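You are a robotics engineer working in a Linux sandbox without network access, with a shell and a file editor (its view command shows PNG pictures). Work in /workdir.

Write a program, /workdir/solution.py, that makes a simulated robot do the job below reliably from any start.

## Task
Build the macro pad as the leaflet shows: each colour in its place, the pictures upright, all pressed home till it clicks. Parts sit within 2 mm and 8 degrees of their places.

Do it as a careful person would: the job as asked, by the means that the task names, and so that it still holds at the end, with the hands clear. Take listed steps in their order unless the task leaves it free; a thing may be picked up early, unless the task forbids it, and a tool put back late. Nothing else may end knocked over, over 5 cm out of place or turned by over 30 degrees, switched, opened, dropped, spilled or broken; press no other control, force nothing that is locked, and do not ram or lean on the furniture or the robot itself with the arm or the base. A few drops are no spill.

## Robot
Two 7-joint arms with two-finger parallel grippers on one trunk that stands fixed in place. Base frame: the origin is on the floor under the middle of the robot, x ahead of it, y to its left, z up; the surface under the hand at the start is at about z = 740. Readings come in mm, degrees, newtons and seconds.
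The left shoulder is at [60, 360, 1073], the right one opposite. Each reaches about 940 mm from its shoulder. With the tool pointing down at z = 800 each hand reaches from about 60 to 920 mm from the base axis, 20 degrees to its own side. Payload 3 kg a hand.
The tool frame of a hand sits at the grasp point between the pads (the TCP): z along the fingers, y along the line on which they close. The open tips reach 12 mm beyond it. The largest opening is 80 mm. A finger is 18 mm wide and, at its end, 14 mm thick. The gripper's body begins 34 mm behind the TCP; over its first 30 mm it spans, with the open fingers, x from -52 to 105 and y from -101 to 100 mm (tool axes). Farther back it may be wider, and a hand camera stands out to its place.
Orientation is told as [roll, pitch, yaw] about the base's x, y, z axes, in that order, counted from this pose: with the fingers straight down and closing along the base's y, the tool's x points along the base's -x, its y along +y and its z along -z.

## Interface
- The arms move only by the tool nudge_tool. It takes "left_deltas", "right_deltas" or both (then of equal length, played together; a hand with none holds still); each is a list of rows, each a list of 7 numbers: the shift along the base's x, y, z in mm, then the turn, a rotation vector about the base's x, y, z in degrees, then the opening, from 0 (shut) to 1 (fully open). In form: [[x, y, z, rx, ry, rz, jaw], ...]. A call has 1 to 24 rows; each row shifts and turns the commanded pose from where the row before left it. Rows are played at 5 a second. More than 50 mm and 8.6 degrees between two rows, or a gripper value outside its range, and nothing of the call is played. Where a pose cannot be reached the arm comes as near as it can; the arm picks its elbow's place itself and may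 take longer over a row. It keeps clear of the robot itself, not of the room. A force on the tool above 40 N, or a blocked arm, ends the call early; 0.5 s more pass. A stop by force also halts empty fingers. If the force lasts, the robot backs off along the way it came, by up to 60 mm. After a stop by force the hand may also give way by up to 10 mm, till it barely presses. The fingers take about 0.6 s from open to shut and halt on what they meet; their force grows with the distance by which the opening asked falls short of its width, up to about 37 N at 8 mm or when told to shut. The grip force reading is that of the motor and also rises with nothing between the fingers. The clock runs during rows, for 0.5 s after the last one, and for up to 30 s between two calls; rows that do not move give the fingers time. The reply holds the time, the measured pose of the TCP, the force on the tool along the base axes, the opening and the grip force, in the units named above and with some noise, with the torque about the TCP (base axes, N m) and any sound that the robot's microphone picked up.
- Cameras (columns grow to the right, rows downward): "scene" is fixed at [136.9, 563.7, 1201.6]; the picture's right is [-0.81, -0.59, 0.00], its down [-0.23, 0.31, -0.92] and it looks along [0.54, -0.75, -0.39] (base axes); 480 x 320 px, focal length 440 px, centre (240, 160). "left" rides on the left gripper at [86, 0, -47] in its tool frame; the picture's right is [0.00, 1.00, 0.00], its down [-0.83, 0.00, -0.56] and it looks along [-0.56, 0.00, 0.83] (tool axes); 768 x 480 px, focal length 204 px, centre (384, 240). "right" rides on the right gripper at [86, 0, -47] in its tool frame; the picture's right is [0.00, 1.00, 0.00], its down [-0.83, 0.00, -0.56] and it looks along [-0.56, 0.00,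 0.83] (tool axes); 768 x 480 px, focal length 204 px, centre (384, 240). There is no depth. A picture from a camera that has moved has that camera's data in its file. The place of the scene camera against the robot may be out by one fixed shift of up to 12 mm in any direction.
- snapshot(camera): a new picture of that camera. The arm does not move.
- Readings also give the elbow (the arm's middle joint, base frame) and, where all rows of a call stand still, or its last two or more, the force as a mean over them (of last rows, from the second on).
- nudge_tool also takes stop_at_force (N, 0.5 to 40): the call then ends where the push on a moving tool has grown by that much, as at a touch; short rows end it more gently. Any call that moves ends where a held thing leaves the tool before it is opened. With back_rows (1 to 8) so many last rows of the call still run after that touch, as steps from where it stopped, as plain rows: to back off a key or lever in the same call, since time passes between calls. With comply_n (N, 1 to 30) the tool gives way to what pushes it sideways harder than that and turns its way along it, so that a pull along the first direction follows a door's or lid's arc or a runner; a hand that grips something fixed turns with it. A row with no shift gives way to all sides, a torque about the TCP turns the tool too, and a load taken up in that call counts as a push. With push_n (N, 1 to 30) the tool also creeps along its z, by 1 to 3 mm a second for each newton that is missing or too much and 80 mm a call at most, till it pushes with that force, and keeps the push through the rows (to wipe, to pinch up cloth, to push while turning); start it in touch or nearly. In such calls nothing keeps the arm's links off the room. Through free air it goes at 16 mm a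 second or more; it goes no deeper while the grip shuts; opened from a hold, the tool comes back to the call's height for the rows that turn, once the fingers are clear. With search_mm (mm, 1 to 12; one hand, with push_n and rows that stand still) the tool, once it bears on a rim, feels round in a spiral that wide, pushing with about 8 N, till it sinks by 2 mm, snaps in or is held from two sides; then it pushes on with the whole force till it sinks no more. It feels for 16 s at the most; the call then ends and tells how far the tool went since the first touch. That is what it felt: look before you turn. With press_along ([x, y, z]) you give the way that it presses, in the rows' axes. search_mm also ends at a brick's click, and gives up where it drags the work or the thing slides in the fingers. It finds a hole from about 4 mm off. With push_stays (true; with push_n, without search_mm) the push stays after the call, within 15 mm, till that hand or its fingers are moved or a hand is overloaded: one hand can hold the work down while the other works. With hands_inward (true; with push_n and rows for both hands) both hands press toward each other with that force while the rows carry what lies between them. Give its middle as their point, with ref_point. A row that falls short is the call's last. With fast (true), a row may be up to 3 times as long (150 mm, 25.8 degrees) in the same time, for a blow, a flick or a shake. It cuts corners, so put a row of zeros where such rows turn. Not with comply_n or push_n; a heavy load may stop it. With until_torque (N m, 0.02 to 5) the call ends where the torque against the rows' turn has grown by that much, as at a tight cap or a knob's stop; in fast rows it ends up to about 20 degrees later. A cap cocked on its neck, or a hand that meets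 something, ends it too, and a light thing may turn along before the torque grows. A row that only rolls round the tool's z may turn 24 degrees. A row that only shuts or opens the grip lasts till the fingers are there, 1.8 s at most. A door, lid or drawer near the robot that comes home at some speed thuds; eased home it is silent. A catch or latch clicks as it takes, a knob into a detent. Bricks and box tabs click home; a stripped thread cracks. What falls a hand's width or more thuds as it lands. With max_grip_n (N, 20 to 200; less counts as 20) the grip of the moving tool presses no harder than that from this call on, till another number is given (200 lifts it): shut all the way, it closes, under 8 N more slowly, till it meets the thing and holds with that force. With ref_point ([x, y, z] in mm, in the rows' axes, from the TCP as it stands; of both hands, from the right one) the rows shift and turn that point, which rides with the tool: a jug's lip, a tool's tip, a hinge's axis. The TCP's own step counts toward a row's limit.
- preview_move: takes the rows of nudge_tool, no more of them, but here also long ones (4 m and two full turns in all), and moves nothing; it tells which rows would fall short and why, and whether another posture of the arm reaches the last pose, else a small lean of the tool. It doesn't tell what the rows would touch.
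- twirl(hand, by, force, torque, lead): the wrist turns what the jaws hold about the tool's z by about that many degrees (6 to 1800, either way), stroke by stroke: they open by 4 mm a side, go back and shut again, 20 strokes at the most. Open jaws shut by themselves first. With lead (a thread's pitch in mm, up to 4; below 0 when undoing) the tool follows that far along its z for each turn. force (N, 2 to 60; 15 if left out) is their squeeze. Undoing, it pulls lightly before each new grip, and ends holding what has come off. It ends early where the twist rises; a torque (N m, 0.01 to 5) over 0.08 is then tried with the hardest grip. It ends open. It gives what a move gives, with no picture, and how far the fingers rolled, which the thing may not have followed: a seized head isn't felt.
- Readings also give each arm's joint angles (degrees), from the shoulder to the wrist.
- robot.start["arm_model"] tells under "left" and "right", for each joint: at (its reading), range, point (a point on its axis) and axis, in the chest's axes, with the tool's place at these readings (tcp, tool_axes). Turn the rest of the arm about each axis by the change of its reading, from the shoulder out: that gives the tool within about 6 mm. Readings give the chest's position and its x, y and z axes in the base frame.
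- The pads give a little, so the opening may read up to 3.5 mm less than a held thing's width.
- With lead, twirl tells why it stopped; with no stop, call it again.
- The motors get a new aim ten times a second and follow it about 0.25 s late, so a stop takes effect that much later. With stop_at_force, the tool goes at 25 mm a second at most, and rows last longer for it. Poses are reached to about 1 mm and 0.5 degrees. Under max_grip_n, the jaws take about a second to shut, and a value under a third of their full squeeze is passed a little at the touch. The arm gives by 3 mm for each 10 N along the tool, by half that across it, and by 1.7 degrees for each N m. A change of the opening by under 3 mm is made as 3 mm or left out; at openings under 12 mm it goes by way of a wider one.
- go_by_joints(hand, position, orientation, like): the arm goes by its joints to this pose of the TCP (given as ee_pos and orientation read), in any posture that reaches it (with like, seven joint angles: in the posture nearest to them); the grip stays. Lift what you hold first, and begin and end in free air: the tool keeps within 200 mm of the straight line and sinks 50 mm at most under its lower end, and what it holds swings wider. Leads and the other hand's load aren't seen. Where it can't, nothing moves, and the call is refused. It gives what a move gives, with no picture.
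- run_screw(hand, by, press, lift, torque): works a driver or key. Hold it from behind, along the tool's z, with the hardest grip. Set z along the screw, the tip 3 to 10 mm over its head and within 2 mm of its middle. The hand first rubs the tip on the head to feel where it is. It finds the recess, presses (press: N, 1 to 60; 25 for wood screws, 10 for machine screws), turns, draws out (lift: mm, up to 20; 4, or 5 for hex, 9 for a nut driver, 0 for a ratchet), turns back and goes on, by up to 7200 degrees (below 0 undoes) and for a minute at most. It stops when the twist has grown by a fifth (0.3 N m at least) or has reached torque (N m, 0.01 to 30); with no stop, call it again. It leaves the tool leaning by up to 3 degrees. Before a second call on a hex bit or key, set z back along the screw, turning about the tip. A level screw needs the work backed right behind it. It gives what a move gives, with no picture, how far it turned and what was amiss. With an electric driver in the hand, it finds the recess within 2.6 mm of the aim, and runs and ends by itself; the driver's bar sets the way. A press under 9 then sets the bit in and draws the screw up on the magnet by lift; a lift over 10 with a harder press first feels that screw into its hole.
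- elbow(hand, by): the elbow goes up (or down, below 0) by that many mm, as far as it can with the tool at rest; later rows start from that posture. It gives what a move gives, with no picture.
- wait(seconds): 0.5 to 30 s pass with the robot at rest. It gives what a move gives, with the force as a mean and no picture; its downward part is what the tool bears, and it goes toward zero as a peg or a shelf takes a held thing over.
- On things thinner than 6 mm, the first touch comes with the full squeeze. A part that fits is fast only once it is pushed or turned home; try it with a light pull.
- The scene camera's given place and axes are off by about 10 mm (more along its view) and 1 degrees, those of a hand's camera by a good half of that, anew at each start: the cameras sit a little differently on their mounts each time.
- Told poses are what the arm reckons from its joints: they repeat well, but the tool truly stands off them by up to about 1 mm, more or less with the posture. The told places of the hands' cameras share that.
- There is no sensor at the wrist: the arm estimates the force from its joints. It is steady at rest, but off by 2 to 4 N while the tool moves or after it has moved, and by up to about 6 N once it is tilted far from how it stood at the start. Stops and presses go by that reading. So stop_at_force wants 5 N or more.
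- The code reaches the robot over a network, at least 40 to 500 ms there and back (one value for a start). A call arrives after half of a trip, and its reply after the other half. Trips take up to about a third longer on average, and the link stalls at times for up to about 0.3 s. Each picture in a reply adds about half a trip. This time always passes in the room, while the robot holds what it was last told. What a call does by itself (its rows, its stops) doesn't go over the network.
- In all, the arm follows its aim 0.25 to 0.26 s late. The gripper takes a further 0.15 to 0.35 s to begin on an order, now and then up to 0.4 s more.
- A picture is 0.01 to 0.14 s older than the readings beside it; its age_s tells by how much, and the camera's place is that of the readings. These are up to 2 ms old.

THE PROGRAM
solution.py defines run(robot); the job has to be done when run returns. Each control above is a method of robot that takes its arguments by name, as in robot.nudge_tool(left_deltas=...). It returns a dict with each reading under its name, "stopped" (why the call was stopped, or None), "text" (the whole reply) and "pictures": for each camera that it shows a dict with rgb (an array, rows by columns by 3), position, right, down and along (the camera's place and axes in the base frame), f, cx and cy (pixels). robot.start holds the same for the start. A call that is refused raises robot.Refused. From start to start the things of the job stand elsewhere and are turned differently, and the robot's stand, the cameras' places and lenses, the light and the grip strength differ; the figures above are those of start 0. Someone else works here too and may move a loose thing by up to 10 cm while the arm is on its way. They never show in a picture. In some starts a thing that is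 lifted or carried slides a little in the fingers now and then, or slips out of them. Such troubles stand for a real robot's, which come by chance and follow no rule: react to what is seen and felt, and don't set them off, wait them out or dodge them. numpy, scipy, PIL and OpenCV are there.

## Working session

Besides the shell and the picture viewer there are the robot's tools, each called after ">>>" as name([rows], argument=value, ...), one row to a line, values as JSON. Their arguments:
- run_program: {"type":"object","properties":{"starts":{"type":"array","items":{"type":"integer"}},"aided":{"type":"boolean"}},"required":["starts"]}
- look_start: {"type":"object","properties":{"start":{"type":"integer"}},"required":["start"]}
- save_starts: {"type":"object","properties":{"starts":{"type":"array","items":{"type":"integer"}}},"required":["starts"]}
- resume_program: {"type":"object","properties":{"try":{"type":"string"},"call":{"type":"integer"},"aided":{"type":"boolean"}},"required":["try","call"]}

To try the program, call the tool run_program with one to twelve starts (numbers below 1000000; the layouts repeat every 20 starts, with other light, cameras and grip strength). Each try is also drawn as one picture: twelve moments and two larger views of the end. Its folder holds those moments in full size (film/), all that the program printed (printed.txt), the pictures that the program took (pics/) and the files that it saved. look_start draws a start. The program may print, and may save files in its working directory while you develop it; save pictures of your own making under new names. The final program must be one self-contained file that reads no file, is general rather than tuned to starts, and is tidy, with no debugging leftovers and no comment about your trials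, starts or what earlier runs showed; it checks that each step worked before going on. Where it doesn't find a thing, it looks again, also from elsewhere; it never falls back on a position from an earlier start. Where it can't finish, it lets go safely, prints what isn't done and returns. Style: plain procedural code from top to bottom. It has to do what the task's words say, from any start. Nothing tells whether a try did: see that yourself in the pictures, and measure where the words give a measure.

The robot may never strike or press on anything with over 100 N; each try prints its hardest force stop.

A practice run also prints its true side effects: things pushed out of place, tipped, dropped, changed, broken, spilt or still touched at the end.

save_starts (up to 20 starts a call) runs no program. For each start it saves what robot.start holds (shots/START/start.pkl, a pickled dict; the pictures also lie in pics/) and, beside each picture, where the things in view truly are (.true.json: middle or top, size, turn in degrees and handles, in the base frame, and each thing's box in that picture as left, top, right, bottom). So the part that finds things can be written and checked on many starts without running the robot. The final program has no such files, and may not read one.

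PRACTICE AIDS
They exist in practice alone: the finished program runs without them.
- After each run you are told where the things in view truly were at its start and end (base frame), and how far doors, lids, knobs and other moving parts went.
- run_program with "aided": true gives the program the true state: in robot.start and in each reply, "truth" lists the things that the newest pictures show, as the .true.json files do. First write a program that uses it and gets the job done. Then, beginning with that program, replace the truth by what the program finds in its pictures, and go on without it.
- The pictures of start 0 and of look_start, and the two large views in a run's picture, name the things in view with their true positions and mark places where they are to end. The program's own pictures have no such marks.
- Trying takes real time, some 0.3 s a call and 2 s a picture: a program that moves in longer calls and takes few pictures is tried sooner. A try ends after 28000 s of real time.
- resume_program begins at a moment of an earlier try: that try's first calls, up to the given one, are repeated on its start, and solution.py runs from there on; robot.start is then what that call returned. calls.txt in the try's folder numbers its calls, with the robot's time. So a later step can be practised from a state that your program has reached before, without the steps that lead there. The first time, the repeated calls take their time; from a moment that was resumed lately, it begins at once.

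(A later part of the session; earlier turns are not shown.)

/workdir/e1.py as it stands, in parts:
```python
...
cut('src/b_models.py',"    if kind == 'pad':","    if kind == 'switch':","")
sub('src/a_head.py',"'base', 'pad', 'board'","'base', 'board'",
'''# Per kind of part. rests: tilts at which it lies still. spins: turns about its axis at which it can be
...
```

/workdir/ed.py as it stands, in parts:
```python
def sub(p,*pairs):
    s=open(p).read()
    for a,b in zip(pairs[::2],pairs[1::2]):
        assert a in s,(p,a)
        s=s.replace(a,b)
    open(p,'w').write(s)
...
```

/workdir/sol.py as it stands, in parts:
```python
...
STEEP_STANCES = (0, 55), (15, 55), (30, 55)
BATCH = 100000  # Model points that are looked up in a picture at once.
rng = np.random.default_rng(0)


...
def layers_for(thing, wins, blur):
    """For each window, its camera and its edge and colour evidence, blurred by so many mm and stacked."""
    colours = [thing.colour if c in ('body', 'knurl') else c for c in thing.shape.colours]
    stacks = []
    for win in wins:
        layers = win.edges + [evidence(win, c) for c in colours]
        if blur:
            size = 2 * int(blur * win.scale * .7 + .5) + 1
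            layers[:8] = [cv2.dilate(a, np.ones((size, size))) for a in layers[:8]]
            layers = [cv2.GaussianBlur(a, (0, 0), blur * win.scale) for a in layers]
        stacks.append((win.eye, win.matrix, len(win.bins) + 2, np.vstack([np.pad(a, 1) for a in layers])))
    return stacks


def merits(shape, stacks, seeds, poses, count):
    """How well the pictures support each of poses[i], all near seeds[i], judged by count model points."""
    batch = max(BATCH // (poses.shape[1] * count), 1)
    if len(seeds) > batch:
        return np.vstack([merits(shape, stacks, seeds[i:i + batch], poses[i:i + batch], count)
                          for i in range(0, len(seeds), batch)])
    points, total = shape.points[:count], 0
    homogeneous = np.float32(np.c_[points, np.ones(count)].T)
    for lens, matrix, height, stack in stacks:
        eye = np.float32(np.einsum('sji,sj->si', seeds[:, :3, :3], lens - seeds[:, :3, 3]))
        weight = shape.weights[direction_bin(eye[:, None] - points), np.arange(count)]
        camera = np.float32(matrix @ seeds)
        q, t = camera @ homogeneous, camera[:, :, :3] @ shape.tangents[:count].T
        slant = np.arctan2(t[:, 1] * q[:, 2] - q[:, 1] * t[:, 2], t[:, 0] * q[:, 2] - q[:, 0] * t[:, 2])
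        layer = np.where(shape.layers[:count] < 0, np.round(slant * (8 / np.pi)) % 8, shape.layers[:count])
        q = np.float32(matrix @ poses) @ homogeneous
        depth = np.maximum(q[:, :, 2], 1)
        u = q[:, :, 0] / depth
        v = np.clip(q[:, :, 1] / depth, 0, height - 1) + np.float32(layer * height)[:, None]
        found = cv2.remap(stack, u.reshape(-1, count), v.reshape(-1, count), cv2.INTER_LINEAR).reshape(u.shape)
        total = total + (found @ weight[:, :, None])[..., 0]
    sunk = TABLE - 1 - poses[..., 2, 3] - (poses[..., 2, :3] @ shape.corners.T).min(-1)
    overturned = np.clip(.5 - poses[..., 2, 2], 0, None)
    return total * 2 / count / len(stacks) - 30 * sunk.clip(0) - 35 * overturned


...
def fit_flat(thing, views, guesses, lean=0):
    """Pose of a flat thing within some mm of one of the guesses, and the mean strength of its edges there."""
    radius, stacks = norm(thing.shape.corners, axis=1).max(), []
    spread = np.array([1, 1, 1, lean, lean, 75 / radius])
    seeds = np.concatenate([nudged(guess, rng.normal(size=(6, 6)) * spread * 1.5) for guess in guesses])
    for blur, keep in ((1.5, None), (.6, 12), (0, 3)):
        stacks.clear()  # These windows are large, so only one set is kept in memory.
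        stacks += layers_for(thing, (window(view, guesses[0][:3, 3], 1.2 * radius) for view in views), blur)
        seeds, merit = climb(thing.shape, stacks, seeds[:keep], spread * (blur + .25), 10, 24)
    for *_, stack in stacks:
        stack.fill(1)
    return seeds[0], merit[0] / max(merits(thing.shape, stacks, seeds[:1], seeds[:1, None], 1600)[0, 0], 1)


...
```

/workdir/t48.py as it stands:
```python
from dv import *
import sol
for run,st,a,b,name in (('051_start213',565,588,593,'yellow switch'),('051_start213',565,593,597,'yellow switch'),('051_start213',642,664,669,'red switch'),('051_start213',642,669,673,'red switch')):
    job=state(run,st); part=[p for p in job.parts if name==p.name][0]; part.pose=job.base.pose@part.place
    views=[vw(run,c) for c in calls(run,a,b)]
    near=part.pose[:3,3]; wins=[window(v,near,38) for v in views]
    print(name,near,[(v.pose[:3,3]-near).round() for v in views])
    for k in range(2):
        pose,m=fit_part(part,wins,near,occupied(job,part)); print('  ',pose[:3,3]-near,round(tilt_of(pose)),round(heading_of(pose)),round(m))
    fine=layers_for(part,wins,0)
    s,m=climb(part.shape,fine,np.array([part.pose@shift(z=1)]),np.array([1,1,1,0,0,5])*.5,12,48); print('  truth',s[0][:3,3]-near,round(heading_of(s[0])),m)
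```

```bash
cd /workdir; sed -n 950,1481p sol.py
```

```text
    eye.grey = eye.grey * np.median(np.vstack([around[:6], around[-6:]]), (0, 1))
    return True


def locate_pad(job, views):
    """Follows the pad, which creeps on the mat, by its uppermost layer; all that is home goes with it."""
    if not views:
        return False
    layer = [job.base] + [part for part in job.parts[:2] if part.home]
    pose, strength = fit_flat(layer[-1], views, [layer[-1].pose])
    enough = .6 - .02 * sum(part.home for part in job.parts)
    if strength < enough + .2:
        spotted, other = find_flat(layer[-1], views, layer[-1].pose[:3, 3], 190)
        pose, strength = (spotted, other) if other > 1.1 * strength else (pose, strength)
    if strength < enough:
        return False
    job.base.pose = level(pose, TABLE + 20)
    for part in job.parts:
        if part.home:
            part.pose = job.base.pose @ part.place
    return True


def recognise(job, views, near):
    """Which loose small part lies near a point: (merit, part, pose), or None."""
    wins = [window(view, near, 38) for view in views]
    loose = [part for part in job.parts[2:] if not part.home]
    shows = {colour: blob_centres(wins, colour, near)[1] for colour in {part.colour for part in loose}}
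    colours = [colour for colour in sorted(shows, key=shows.get)[-3:] if shows[colour] > .15]
    fits = [(part, *fit_part(part, wins, near, occupied(job, part))) for part in loose if part.colour in colours]
    # On the pad, paint stands out less than on the mat, and the keys are easily taken for the knob.
    paint, steel = (160, 280) if norm(near - job.base.pose[:3, 3]) < 80 else (250, 250)
    fits = [(merit, part, pose) for part, pose, merit in fits
            if merit > (steel if part.kind == 'knob' else paint) and norm(pose[:2, 3] - near[:2]) < 22]
    return max(fits, key=lambda fit: fit[0], default=None)


def survey(job, thorough):
    """Looks the whole work area over and finds the parts whose whereabouts are not known."""
    views, middle = [], job.base.pose[:2, 3] + rng.uniform(-12, 12, 2) * (job.mat.pose is not None)
    for hand in sorted(SIDE, key=lambda hand: hand != job.hand):
        use(job, hand)
        set_jaw(job, 0)
        for dx, dy in ((-190, 255), (-90, 255), (-190, 75), (-90, 75), (10, 255), (10, 75), (110, 255), (110, 75)):
            lens = np.r_[middle + (dx, SIDE[hand] * dy), TABLE + 185]
            twist = 45 if norm((lens - shoulder(hand))[:2]) < 600 else -125
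            attitude = turn(pitch=24, yaw=mid_heading(hand, lens) + twist * SIDE[hand]) @ DOWN
            views.append(view_from(job, within_reach(hand, shift(*lens) @ attitude @ shift(*-LENS))))
    if job.mat.pose is None:
        job.mat.pose = level(find_flat(job.mat, views[1::2], (*middle, TABLE + 8), 400)[0], TABLE + 8)
        job.leaflet = find_leaflet(views, job.mat.pose)
    for part in job.parts[:2]:
        if part.pose is None:
            part.pose, _ = find_flat(part, views, (*job.mat.pose[:2, 3], TABLE + 23), 420)
    identify(job, *oddness(views, job.mat.pose), thorough)


def remoteness(job, at):
    """Ranks the places to search: near where a part was lost, or else near the mat and the working hand."""
    if job.hints:
        return min(norm(at - hint) for hint in job.hints)
    off_mat = gaps(room_of(boxes_of([job.mat])), [at]).min()
    return norm(at[:2] - tool(job)[:2, 3]) + 10 * max(off_mat - 60, 0) + 100 * (nearer_hand(job, at) != job.hand)


def trust(job, points):
    """How much an odd spot counts at each point: less where there is a fitting or a look has found nothing."""
    raised = points.reshape(-1, 3) + (0, 0, 7)
    fixed, flats, leaflet = (gaps(room_of(boxes), raised).min(0).reshape(points.shape[:2])
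                             for boxes in (boxes_of([job.mat, job.base]), boxes_of(job.parts[:2]), leaflet_box(job)))
    explained = (fixed < 6) | (flats < 12) | (leaflet < 22)
    for at in job.blanks:
        explained |= norm(points[..., :2] - at[:2], axis=2) < 15
    return np.where((leaflet < 12) | (flats < 7), 0, np.where(explained, 1 / 3, 1))


def suspects(job, points, contrast):
    """Places for close looks: the clear spots that nothing explains, the top of the pad, and last faint spots.
    With each comes whether any clear spot is left."""
    weight, seen, faint = trust(job, points), [], 0
    cells = list(apply(job.base.pose, lattice(range(-60, 61, 30), (-15, 15), [15])))
    while faint < 10 and len(seen) < 60:
        for at in seen + [part.pose[:3, 3] for part in job.parts[2:] if part.pose is not None]:
            contrast = contrast * (norm(points[..., :2] - at[:2], axis=2) > 15)
        rest = gaussian_filter(contrast, 2.2) * weight
        clear = list(points[(rest == maximum_filter(rest, 13)) & (rest > .22)])
        ranks = [remoteness(job, at) for at in clear]
        ranks += [remoteness(job, at) + (60 if job.hints else 1e4) for at in cells]
        if ranks:
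            first = np.argmin(ranks)
            seen.append(clear[first] if first < len(clear) else cells.pop(first - len(clear)))
        else:
            seen.append(points.reshape(-1, 3)[rest.argmax()])
            faint += 1
        yield seen[-1], len(clear) > 0


def identify(job, points, contrast, thorough):
    """Forgets the loose parts that no longer show where they were, then takes close looks until all are known."""
    loose = [part for part in job.parts[2:] if not part.home]
    smooth = gaussian_filter(contrast, 2.2)
    for part in loose:
        if part.pose is not None and not (smooth[norm(points[..., :2] - part.pose[:2, 3], axis=2) < 6] > .06).any():
            lose(job, part, part.pose)
    best = {part.name: 0 if part.pose is None else np.inf for part in loose}
    for spot, clear_left in suspects(job, points, contrast):
        if all(merit > 330 * clear_left for merit in best.values()) or not (clear_left or thorough):
            break
        use(job, nearer_hand(job, spot))
        views = look(job, spot, 180 + thorough * rng.uniform(-60, 60))
        found = views and recognise(job, views, spot)
        if not found:
            job.blanks.append(spot)
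        elif found[0] > best[found[1].name]:
            best[found[1].name], part, part.pose = found
            part.legible = part.symbol != 'flash'
    job.hints = []


def examine(job, part, heading):
    """Takes a close look at where the part is thought to be and corrects its pose. False if it is not there."""
    before, near = part.pose, part.pose[:3, 3]
    flat = part.kind in FLAT
    views = look(job, near, heading, height=62 if flat else 50)
    if not views or (on_place(job, part) and not flat and not locate_pad(job, views)):
        return False
    if flat:
        part.pose, strength = fit_loose_flat(part, views, before)
        return strength > .6
    pose, merit = fit_part(part, [window(view, near, 38) for view in views], near, occupied(job, part))
    if merit < 110 or distance(pose, before) > 3:
        found = recognise(job, views, near)
        if not found or found[1] is not part:
            return False
        pose = found[2]
    if part.symbol == 'flash':
        pose = min(pose, pose @ turn(yaw=180), key=lambda option: angle(option, before))
        part.legible = part.legible and angle(pose, before) < 30 and distance(pose, before) < 8
    part.pose = pose
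    return True


def read_flash(job, part):
    """Settles which way up the flash is by the votes of close, steep views. False if they are not clear."""
    votes = 0
    for round_, heading in enumerate(heading_of(tool(job)) + np.array([0, 20, -20, 40, -40, 60])):
        views = look(job, part.pose[:3, 3], heading, sides=(-22, 0, 22), height=32, stances=STEEP_STANCES)
        votes += sum(flash_vote(view, part.pose) for view in views)
        if round_ and abs(votes) > 4.5:
            break
    part.pose = part.pose @ turn(yaw=180 * (votes < 0))
    part.legible = abs(votes) > 4.5
    return part.legible


# ---------------------------------------------------------------- planning grips

def on_place(job, part):
    """Whether the part sits on its place well enough to be pressed home."""
    off = inv(job.base.pose @ part.place) @ part.pose
    twist = tilt_of(off) if part.kind == 'knob' else min(angle(off, turn(yaw=a)) for a in KINDS[part.kind].same)
    return norm(off[:2, 3]) < 2 and abs(off[2, 3]) < 3.5 and twist < (2.5 if part.kind in FLAT else 5)


def grip_pose(kind, spin, depth, slide):
    """The tool's pose in the frame of an upright part that it holds."""
    return turn(yaw=spin) @ shift(slide, 0, KINDS[kind].waist - depth + TIP) @ DOWN


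def squared(part, pose):
    """The pose, for the round knob spun so that one pair of grips is level."""
    if part.kind != 'knob' or tilt_of(pose) % 180 < 1:
        return pose
    return pose @ turn(yaw=np.degrees(np.arctan2(pose[2, 1], pose[2, 0])))


def approach(pick):
    """The steepest direction in which the open fingers come off what lies between them."""
    across = pick[:3, 1]
    return unit((0, 0, 1) - across * across[2])


def jaw_for(job, hand, width, pick, room):
    """The widest useful opening with which the hand gets to pick, or None."""
    best = None
    for jaw in (width + 4, width + 7, width + 10):
        if not all(usable(job, hand, shift(*approach(pick) * back) @ pick, jaw, room, 1.3) for back in (0, 8, 30)):
            break
        best = jaw
    return best


def grips(part):
    """Grips on the upright part as (spin, depth, slide, width): the usual ones, then those for a tight place.
    A board that lies flat on the ground is taken by its encoder; keys between neighbours by two corners."""
    kind = KINDS[part.kind]
    if part.kind in FLAT:
        encoder = [(0, -2.6, KNOB_AT[0], 12), (180, -2.6, -KNOB_AT[0], 12)] * (part.kind == 'board')
        return [list(product(kind.spins, kind.depths, (0, -25, 25, -50, 50), [kind.width])) + encoder]
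    return [product(kind.spins, kind.depths, [0], [kind.width]),
            product(np.add(kind.spins, 45), kind.depths, (-4, 4), [1.38 * kind.width])]


def seatings(job, part):
    """The ways in which a hand has room to hold the part on its place."""
    room = obstacles(job, part)
    target = job.base.pose @ part.place @ shift(z=KINDS[part.kind].proud - .5)
    for choice in grips(part):
        ways = [SimpleNamespace(hand=hand, spin=spin, depth=depth, slide=slide, width=width,
                                pose=target @ grip_pose(part.kind, spin, depth, slide))
                for hand, (spin, depth, slide, width) in product(SIDE, choice)]
        ways = [way for way in ways if usable(job, way.hand, way.pose, way.width + 5, room, .8)]
        if ways:
            return ways
    return []


def plan_direct(job, part, pose, ways):
    """The best square grip on the part, lying at pose, with which it can go straight to its place; or None."""
    kind, room = KINDS[part.kind], obstacles(job, part)
    if part.kind not in FLAT and not (at_rest(part.kind, pose) and tilt_of(pose) < RIGHTS_ITSELF):
        return None
    options = []
    for way, same in product(ways, kind.same):
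        pick = pose @ grip_pose(part.kind, way.spin + same, way.depth, way.slide)
        twist = abs(angles(way.hand, pick) - angles(way.hand, way.pose))[2]
        effort = sum(max(strain(way.hand, at) - .9, 0) for at in (pick, way.pose))
        if abs(pick[2, 1]) < .2 or part.kind in FLAT:
            cost = abs(way.slide) / 10 - way.depth + 20 * effort + twist / 90 + 1.5 * (way.hand != job.hand)
            options.append((cost, pick, way))
    plans = []
    for cost, pick, way in sorted(options, key=lambda option: option[0]):
        if plans and cost > plans[0].cost:
            break
        jaw = jaw_for(job, way.hand, way.width, pick, room)
        if jaw:
            plans.append(SimpleNamespace(hand=way.hand, pick=pick, jaw=jaw, held=inv(pick) @ pose, way=way, pitch=0,
                                         cost=cost + (way.width + 10 - jaw) / 3))
            plans.sort(key=lambda plan: plan.cost)
    return plans[0] if plans else None


def free_patch(job, part):
    """A bare place on the table in front of the mat, between the two arms."""
    others = [other.pose[:2, 3] for other in job.parts if other is not part and other.pose is not None]
    places = lattice(job.mat.pose[0, 3] - (175, 205), range(-160, 161, 20))
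    return min(places, key=lambda at: abs(at[1]) - at[0] - 10 * min([90] + [norm(at - xy) for xy in others]))


def on_table(part, pose, patch):
    lowest = (part.shape.corners @ pose[2, :3]).min()
    return shift(*np.r_[patch, TABLE - lowest] - pose[:3, 3]) @ pose


def set_downs(job, hand, part, held, pitch, width, gap):
    """Tool poses that put the held part on the free patch: (pose, the part's pose at rest, how far it falls)."""
    room, patch = obstacles(job, part), free_patch(job, part)
    for off in sorted(range(-140, 141, 20), key=abs):
        put = on_table(part, turn(pitch=pitch, yaw=mid_heading(hand, patch) + off) @ DOWN @ held, patch)
        topple = unit(np.cross((0, 0, 1), put[:3, 2])) * (settled(part.kind, tilt_of(put)) - tilt_of(put))
        for fall in (0, 1, 2, 3.5):
            pose = shift(z=fall - 1) @ put @ inv(held)
            if usable(job, hand, pose, width + 8, room, gap):
                yield pose, on_table(part, nudged(put, np.r_[0, 0, 0, topple]), patch), fall
                break


def grip_lines(part, pose):
    """Lines on which the fingers can close on the part: middle, direction, width, and a penalty for corners."""
    kind, corners = KINDS[part.kind], apply(pose, part.shape.corners)
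    waist = apply(pose, (0, 0, kind.waist))
    lines = [(waist, (pose @ turn(yaw=spin))[:3, 1], kind.width, 0) for spin in kind.spins]
    for heading in range(0, 360, 15):
        across = turn(yaw=heading)[:3, 1]
        extent = (corners - waist) @ across
        lines.append((waist + across * (extent.max() + extent.min()) / 2, across, np.ptp(extent), 30 + np.ptp(extent)))
    return [line for line in lines if abs(line[1][2]) < .59]


def pinched(part, held):
    """How wide the part is where it lies between the pads."""
    x, y, z = apply(held, part.shape.points[:600]).T
    return np.ptp(np.r_[0, y[(np.abs(x) < 8) & (z < TIP - 1)]])


def plan_aside(job, part, brush=0):
    """A grip from which the part can be set down on the free patch as nearly upright as can be; or None.
    With brush, the fingers may graze the neighbours by so much and pinch the part at its rim."""
    kind, room, pose = KINDS[part.kind], obstacles(job, part, brush), squared(part, part.pose)
    pitches = np.arange(-30, 49, 3)
    turned = np.array([turn(pitch=pitch) @ DOWN for pitch in pitches])
    spots = lattice(range(-8, 9, 4), range(-4, 3, 2)) if brush else lattice((0, -4, 4), kind.depths)
    steps = [(shift(slide, 0, depth - TIP), abs(slide) - .6 * depth - 3 * min(depth, 0)) for slide, depth in spots]
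    options = []
    for (middle, across, width, penalty), k in product(grip_lines(part, pose), range(0, len(pitches), 2)):
        slope, heading = np.degrees([np.arcsin(across[2]), np.arctan2(-across[0], across[1])])
        exact, pick = (shift(*middle) @ turn(roll=roll, yaw=heading) @ turned[k]
                       for roll in (slope, np.clip(slope, -20, 20)))
        tilts = tilt_of(turned @ inv(exact) @ pose)
        rests = settled(part.kind, tilts)
        regrips = np.ceil((rests - RIGHTS_ITSELF) / 60).clip(0)
        costs = 25 * regrips + .1 * rests + np.abs(tilts - rests) * np.where(tilts < RIGHTS_ITSELF, .25, 1.5)
        costs += penalty + .03 * (np.abs(pitches) + abs(pitches[k])) + .1 * abs(slope)
        for step, cost in steps:
            cost += 20 * (width - pinched(part, inv(pick @ step) @ pose)) if brush else 0
            options += [(costs + cost + (hand != job.hand), hand, width, exact @ step, pick @ step) for hand in SIDE]
    best = None
    for costs, hand, width, exact, pick in sorted(options, key=lambda option: option[0].min()):
        if best and costs.min() > best.cost - 1:
            break
        jaw, held = jaw_for(job, hand, width, pick, room), inv(exact) @ pose
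        for k in np.argsort(costs)[:12] if jaw else []:
            if best and costs[k] >= best.cost:
                break
            _, _, fall = next(set_downs(job, hand, part, held, pitches[k], width, .8), (None, None, np.inf))
            if costs[k] + 4 * fall < (best.cost if best else np.inf):
                best = SimpleNamespace(hand=hand, pick=pick, jaw=jaw, held=held, way=None, pitch=pitches[k],
                                       cost=costs[k] + 4 * fall)
    return best


def plan_for(job, part):
    plan = plan_direct(job, part, part.pose, seatings(job, part)) if part.legible else None
    for brush in () if part.kind in FLAT else (0, 1.5, 3):
        plan = plan or plan_aside(job, part, brush)
    return plan


# ---------------------------------------------------------------- handling the parts

def firm(job):
    """Whether the part is still between the fingers as it was taken."""
    return job.load is not None and abs(opening(job) - job.grip) < 1.5


def let_go(job, pose, play):
    """Opens the fingers a little; the part, if still held, is then expected at pose."""
    if job.load is not None:
        job.load.pose, job.load = pose, None
        set_jaw(job, min(round(opening(job) + play), 80))


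def still_held(job, part, plan):
    """Whether the hand holds the part. Shutting the fingers reveals a small one that stayed wedged when let go."""
    if job.load is None and part.kind not in FLAT:
        set_jaw(job, 0)
        if opening(job) > 3:
            job.load, job.grip, job.held = part, opening(job), plan.held
    return job.load is not None


def take(job, part, plan):
    """Grips and lifts the part. A grip that fails is not planned again; a second one calls for a new survey."""
    above, near = (shift(*approach(plan.pick) * back) @ plan.pick for back in (30, 8))
    job.jaws[job.hand] = plan.jaw
    if not travel(job, above):
        return
    if move(job, near, step=4, stop_at_force=8) and move(job, plan.pick, step=3, stop_at_force=8):
        error = (inv(tool(job)) @ plan.pick)[:3, 3]
        set_jaw(job, 0)
        if abs(opening(job) + .7 - plan.way.width) < 3 if plan.way else opening(job) > 6:
            job.load, job.grip, job.held = part, opening(job), shift(*error * (1, 0, 1)) @ plan.held
            rise(job, 32)
            return
        set_jaw(job, plan.jaw)
    if part.kind not in FLAT:
        if sum(distance(at, plan.pick) < 20 for _, at, _ in job.failures) == 1:
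            lose(job, part, part.pose)
        job.failures.append((job.hand, plan.pick, 6))
    move(job, above, step=6)


def set_aside(job, part, pitch):
    """Puts the held part on the free patch, if possible turned so that it can go straight to its place."""
    ways, patch = seatings(job, part), free_patch(job, part)
    options = next(filter(None, (list(set_downs(job, job.hand, part, job.held, option, opening(job), .7))
                                 for option in (pitch, pitch - 3, pitch - 6, 0, 15, -15, 30, -30))), [])
    costs = [getattr(plan_direct(job, part, lying, ways), 'cost', 20) + 4 * fall for _, lying, fall in options]
    options = [options[k][:2] for k in np.argsort(costs, kind='stable')]
    plain = shift(*patch, TABLE + TIP + 2) @ turn(yaw=mid_heading(job.hand, patch)) @ DOWN
    for pose, lying in options[:3] + [(plain, on_table(part, plain @ job.held, patch))]:
        if travel(job, shift(z=30) @ pose) or job.load is None:
            break
    if job.load is not None and move(job, shift(z=6) @ pose, step=4, stop_at_force=7):
        move(job, pose, step=1, stop_at_force=7)
    let_go(job, lying, 8)
    rise(job)


def put_back(job, part, plan):
    """Lays the held board or plate on its rails again or, if they are out of reach, where it was taken."""
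    goal = part.stock @ inv(job.held)
    goal = goal if strain(job.hand, goal) <= 1 else plan.pick
    travel(job, shift(z=30) @ goal)
    if job.load is not None:
        move(job, shift(z=-1.5) @ goal, step=2, stop_at_force=7)
        let_go(job, goal @ job.held, 8)
        rise(job)


def put_in_place(job, part, plan):
    """Lowers the held part onto its place and lets go if it sinks as it should."""
    kind, way = KINDS[part.kind], plan.way
    target = job.base.pose @ part.place @ shift(z=kind.proud)
    goal = target @ grip_pose(part.kind, way.spin, way.depth, way.slide) @ plan.held @ inv(job.held)
    if not (travel(job, shift(z=30) @ goal) and firm(job)):
        return
    job.clicked = False
    if move(job, shift(z=15) @ goal, step=4, stop_at_force=7) and firm(job):
        move(job, shift(z=-.6) @ goal, step=2, stop_at_force=kind.lead_in)
    if firm(job) and tool(job)[2, 3] < goal[2, 3] + 2:
        let_go(job, job.base.pose @ part.place, 5.5)
    rise(job, 35)


def handle(job, part, plan):
    """Carries out a plan; the part ends on its place, on the free patch, where it was, or where it fell."""
    flat, target = part.kind in FLAT, (job.base.pose @ part.place)[:3, 3]
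    if plan.way and not (flat and distance(part.pose, job.base.pose) < 90):
        if not locate_pad(job, look(job, target, heading_of(plan.way.pose), height=62 if flat else 50)):
            locate_pad(job, look(job, job.base.pose[:3, 3], rng.uniform(0, 360), height=140))
            return
    take(job, part, plan)
    if plan.way and firm(job):
        put_in_place(job, part, plan)
    for _ in range(3):
        if not still_held(job, part, plan):
            break
        if flat:
            put_back(job, part, plan)
        else:
            set_aside(job, part, plan.pitch)


def press(job, part):
    """Presses the part with the shut finger tips. True if it clicked or, for the board, lies all the way down."""
    kind = KINDS[part.kind]
    top = apply(job.base.pose @ part.place, (0, 0, kind.top + TIP))
    goal = shift(*top) @ turn(yaw=heading_of(tool(job))) @ DOWN
    # Under load the arm gives way upward and away from its shoulder, so the push leans against both.
    push = 1.7 * (.45 * unit((shoulder(job.hand) - top) * (1, 1, 0)) - (0, 0, 1))
    set_jaw(job, 0)
    travel(job, shift(z=25) @ goal)
    move(job, shift(z=7) @ goal, step=4, stop_at_force=8)
    limit, pushes = force(job) + (31 if kind.proud else 12), 0
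    steady = move(job, goal, step=2, stop_at_force=15)
    while steady and not job.clicked and force(job) < limit and pushes < 12:
        more = 1 if pushes else 2
        steady, pushes = move(job, shift(*push * more) @ tool(job), step=1.5), pushes + more
    home = job.clicked if kind.proud else abs(tool(job)[2, 3] - top[2]) < 2
    move(job, shift(*-push * pushes * steady) @ tool(job), step=2, rest=0)
    rise(job, 25)
    return home


def install(job, part):
    """Looks and acts in turn until the part has clicked home. False if that does not come about."""
    job.clicked, surveys = False, 0
    for _ in range(40):
        if part.pose is None:
            if surveys == 5:
                break
            surveys += 1
            survey(job, thorough=True)
            continue
        surveys = 0
        plan = None if on_place(job, part) else plan_for(job, part)
        use(job, plan.hand if plan else job.hand if on_place(job, part) else nearer_hand(job, part.pose[:3, 3]))
        heading = heading_of(plan.pick if plan else tool(job))
        across = heading + np.copysign(90, mid_heading(job.hand, part.pose[:3, 3]) - heading)
        if not (examine(job, part, heading) or examine(job, part, across)):
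            lose(job, part, part.pose)
        elif on_place(job, part):
            if press(job, part):
                part.home, part.pose = True, job.base.pose @ part.place
                return True
        elif not part.legible and tilt_of(part.pose) < 1 and read_flash(job, part):
            continue
        elif plan := plan_for(job, part):
            use(job, plan.hand)
            handle(job, part, plan)
        else:
            job.failures = []
    return False


def prepare(job):
    """Calibrates both hand cameras and finds the kit. False if the pad's base is nowhere to be seen."""
    for hand in ('right', 'left'):
        use(job, hand)
        if job.base.pose is not None and calibrate(job):
            continue
        if not any(find_base(job, x, y) and calibrate(job) for x, y in LOOKOUTS):
            return False
    for thorough in (False, True):
        if any(part.pose is None for part in job.parts):
            survey(job, thorough)
    for part in job.parts[:2]:
        part.stock = part.pose
    return True


def withdraw(job):
    """Sets down whatever is still held and takes the working hand clear."""
    if job.load is not None:
        move(job, shift(z=TABLE + TIP + 2 - tool(job)[2, 3]) @ tool(job), step=4, stop_at_force=7)
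        let_go(job, None, 8)
        rise(job)
    park(job)


def new_job(robot):
    eyes = {hand: SimpleNamespace(offset=np.eye(4), mount=np.eye(4), grey=np.full(3, 128.),
                                  shell=shell_points(LENS)) for hand in SIDE}
    return SimpleNamespace(robot=robot, reply=robot.start, hand='left', jaws={hand: 0 for hand in SIDE}, eyes=eyes,
                           load=None, grip=0, held=None, clicked=False, failures=[], hints=[], blanks=[],
                           leaflet=None, mat=new_thing('mat', 'mat'), base=new_thing('base', 'base'),
                           parts=list_parts())


def run(robot):
    job = new_job(robot)
    try:
        if prepare(job):
            for part in job.parts:
                if not part.home and not install(job, part):
                    break
    except robot.Refused as refusal:
        print('The robot refused a move:', refusal)
    withdraw(job)
    missing = [part.name for part in job.parts if not part.home]
    print('Not done: ' + ', '.join(missing) if missing else 'The macro pad is built, with every part pressed home.')
```

```bash
cd /workdir; python3 t53.py 052_start363 680 20; cat t39.py
```

```text
imports 94
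models: now 32 peak 68 maxrss 168 t 8.2
spot base: now 50 peak 86 maxrss 195 t 2.6
fit base: now 50 peak 141 maxrss 260 t 5.1 (array([687.9,  14.3, 769.8]), np.float64(-90.4)) 0.20926548709322598
views: now 57 peak 58 maxrss 260 t 0.2 16
mat: now 60 peak 218 maxrss 339 t 6.6 (array([700.1,  17.8, 756.9]), np.float64(92.2)) 0.009535910906221856
leaflet: now 60 peak 68 maxrss 339 t 3.1 (array([930.9,  -2.9, 740. ]), np.float64(-85.0))
circuit board: now 63 peak 99 maxrss 339 t 5.8 (array([656.5, 210.7, 753.1]), np.float64(-89.8)) 0.11104680583273469
switch plate: now 65 peak 101 maxrss 339 t 5.4 (array([761.6, 214.3, 773.5]), np.float64(-89.9)) 0.450839197076996
oddness: now 70 peak 84 maxrss 339 t 0.9 5947.99
recognise: now 79 peak 106 maxrss 339 t 3.8 ('yellow switch', 419)
recognise: now 79 peak 106 maxrss 339 t 5.7 ('teal camera keycap', 604)
recognise: now 79 peak 108 maxrss 339 t 6.0 ('orange play keycap', 550)
fit volume knob: now 79 peak 108 maxrss 339 t 1.2
plan: now 79 peak 94 maxrss 339 t 1.5
fit black flash keycap: now 79 peak 106 maxrss 339 t 1.2
plan: now 79 peak 92 maxrss 339 t 1.4
import sys,glob,json,cv2,numpy as np
from lib0 import *
def pics(run):
    out={}
    for f in sorted(glob.glob(f'/workdir/runs/{run}/pics/*.json')):
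        n=int(f.split('/')[-1].split('_')[0]); p=json.load(open(f)); p['file']=f[:-4]+'png'; out[n]=p
    return out
def rgb(p): p['rgb']=cv2.imread(p['file'])[...,::-1].copy(); return p
if __name__=='__main__':
    P=pics(sys.argv[1]); t={int(l.split()[0]):l.split()[1] for l in open(f'/workdir/runs/{sys.argv[1]}/calls.txt') if l[0].isdigit()}
    print(' '.join(f"{n}/{t.get(n)}{p['file'].split('_')[-1][0]}{np.int32(p['position']).tolist()}".replace(' ','') for n,p in P.items() if int(sys.argv[2])<=n<=int(sys.argv[3])))
```

```bash
cd /workdir; nproc; python3 - <<'E'
import cv2,numpy as np,time
print(cv2.__version__,cv2.getNumThreads())
a=np.random.rand(1200,150).astype(np.float32); b=np.int16(a*4096)
u=np.float32(np.random.rand(200,500)*150); v=np.float32(np.random.rand(200,500)*1200); w=np.float32(np.random.rand(200,500,1))
for s in (a,b):
    t=time.process_time()
    for _ in range(200): f=cv2.remap(s,u,v,cv2.INTER_LINEAR).reshape(200,1,500)@w
    print(s.dtype,f.dtype,time.process_time()-t)
E
cat dv.py | head -60
```

```text
2
4.12.0 2
float32 float32 0.10915830200000001
int16 float32 0.11114222200000001
import glob,pickle,cv2,numpy as np
from sol import *
from lib0 import sheet
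np.set_printoptions(suppress=True,linewidth=200,precision=1)
def rd(run): return sorted(glob.glob(f'/workdir/runs/{run}*'))[-1]
def vw(run,call):
    v=pickle.load(open(f'{rd(run)}/v_{call:04d}.pkl','rb')); v=SimpleNamespace(**v); v.grey=np.float32(v.grey); v.free=np.full((480,768),255,np.uint8); v.ceiling=tuple(255/v.grey); return v
def calls(run,a=0,b=9999): return [c for c in (int(f[-8:-4]) for f in sorted(glob.glob(rd(run)+'/v_*.pkl'))) if a<=c<=b]
def state(run,call):
    j=pickle.load(open(f'{rd(run)}/state_{call}.pkl','rb'))
    for t in j.parts+[j.mat,j.base]: t.shape=model(t.kind,t.symbol); t.stock=getattr(t,'stock',t.pose)
    return SimpleNamespace(**{**vars(new_job(SimpleNamespace(start={}))),**vars(j)})
def crop(v,P,half=14,size=380,draw=None):
    o=v.pose[:3,3]; a=unit(np.array(P,float)-o); r=np.cross(a,[0,0,1]) if abs(a[2])<.97 else -v.pose[:3,0]
    r=unit(r-a*(r@a)); d=np.cross(a,r); g=(np.arange(size)-size/2+.5)*2*half/size
    im=cv2.remap(v.rgb,np.float32(project(v,np.array(P,float)+g[None,:,None]*r+g[:,None,None]*d)),None,cv2.INTER_CUBIC)
    if draw is not None:
        q=draw-o; q=q*(norm(P-o)/(q@a))[:,None]
        for x,y in np.c_[q@r,q@d]*size/2/half+size/2: cv2.circle(im,(int(x),int(y)),1,(255,0,0),-1)
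    return im
```

```bash
cd /workdir; cp sol.py sol_v6a.py; python3 - <<'E'
from ed import sub
sub('src/c_fit.py',"""        stacks.append((win.eye, win.matrix, len(win.bins) + 2, np.vstack([np.pad(a, 1) for a in layers])))
""","""        layers = [np.pad(np.int16(a * FIXED_POINT), 1) for a in layers]
        stacks.append((win.eye, win.matrix, len(layers[0]), np.vstack(layers)))
""","return total * 2 / count / len(stacks) - 30","return total * 2 / FIXED_POINT / count / len(stacks) - 30","stack.fill(1)","stack.fill(FIXED_POINT)")
sub('src/a_head.py',"BATCH = 100000  # Model points that are looked up in a picture at once.\n","BATCH = 100000  # Model points that are looked up in a picture at once.\nFIXED_POINT = 4096  # Evidence is kept as 16-bit integers, scaled by this.\n")
E
sh build.sh; diff sol.py sol_v6a.py; python3 t53.py 052_start363 680 20; python3 t48.py
```

```text
84d83
< FIXED_POINT = 4096  # Evidence is kept as 16-bit integers, scaled by this.
368,369c367
<         layers = [np.pad(np.int16(a * FIXED_POINT), 1) for a in layers]
<         stacks.append((win.eye, win.matrix, len(layers[0]), np.vstack(layers)))
---
>         stacks.append((win.eye, win.matrix, len(win.bins) + 2, np.vstack([np.pad(a, 1) for a in layers])))
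396c394
<     return total * 2 / FIXED_POINT / count / len(stacks) - 30 * sunk.clip(0) - 35 * overturned
---
>     return total * 2 / count / len(stacks) - 30 * sunk.clip(0) - 35 * overturned
500c498
<         stack.fill(FIXED_POINT)
---
>         stack.fill(1)
imports 94
models: now 32 peak 68 maxrss 168 t 7.8
spot base: now 50 peak 86 maxrss 195 t 2.5
fit base: now 50 peak 119 maxrss 237 t 5.6 (array([687.9,  14.3, 769.8]), np.float64(-90.4)) 0.2092556405440517
views: now 57 peak 58 maxrss 237 t 0.2 16
mat: now 60 peak 173 maxrss 297 t 6.8 (array([700.1,  17.8, 756.9]), np.float64(92.2)) 0.009538980388342168
leaflet: now 60 peak 68 maxrss 297 t 3.3 (array([930.9,  -2.9, 740. ]), np.float64(-85.0))
circuit board: now 63 peak 99 maxrss 297 t 6.4 (array([656.5, 210.7, 753.1]), np.float64(-89.8)) 0.11103177433881581
switch plate: now 65 peak 101 maxrss 297 t 6.1 (array([761.6, 214.3, 773.5]), np.float64(-89.9)) 0.4509602716102496
oddness: now 70 peak 84 maxrss 297 t 1.0 5947.99
recognise: now 79 peak 102 maxrss 297 t 4.1 ('yellow switch', 419)
recognise: now 79 peak 102 maxrss 297 t 6.3 ('teal camera keycap', 604)
recognise: now 79 peak 104 maxrss 297 t 6.1 ('orange play keycap', 549)
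fit volume knob: now 79 peak 104 maxrss 297 t 1.2
plan: now 79 peak 94 maxrss 297 t 1.5
fit black flash keycap: now 79 peak 102 maxrss 297 t 1.3
plan: now 79 peak 92 maxrss 297 t 1.4
yellow switch [694.9  35.9 772. ] [array([-43., -74.,  64.]), array([ 37., -73.,  63.])]
   [-0.1  0.2  0.5] 0 -87 138
   [-0.1  0.2  0.5] 0 -87 139
  truth [-0.1  0.2  0.5] -87 [138.7]
yellow switch [694.9  35.9 772. ] [array([-73.,  43.,  63.]), array([-74., -37.,  64.])]
   [0.3 0.1 0.6] 0 3 255
   [0.3 0.1 0.6] 0 3 255
  truth [0.1 0.2 0.7] -88 [235.6]
red switch [695.2  65.9 772. ] [array([ 36., -74.,  65.]), array([-45., -74.,  63.])]
   [-0.4 -0.   0.6] 0 90 237
   [-0.4 -0.   0.6] 0 90 237
  truth [-0.4 -0.   0.6] -90 [234.6]
red switch [695.2  65.9 772. ] [array([-73.,  43.,  64.]), array([-74., -37.,  63.])]
   [-0.3  0.1  0.8] 0 0 327
   [-0.3  0.1  0.8] 0 0 327
  truth [-0.2  0.1  0.8] -90 [321.3]
```

```bash
cd /workdir; awk 'length>120' sol.py | wc -l; python3 -m pyflakes sol.py 2>&1 | head; cp sol.py solution.py; cp sol.py sol_v6.py
```

```text
0
python3.13: No module named pyflakes
```

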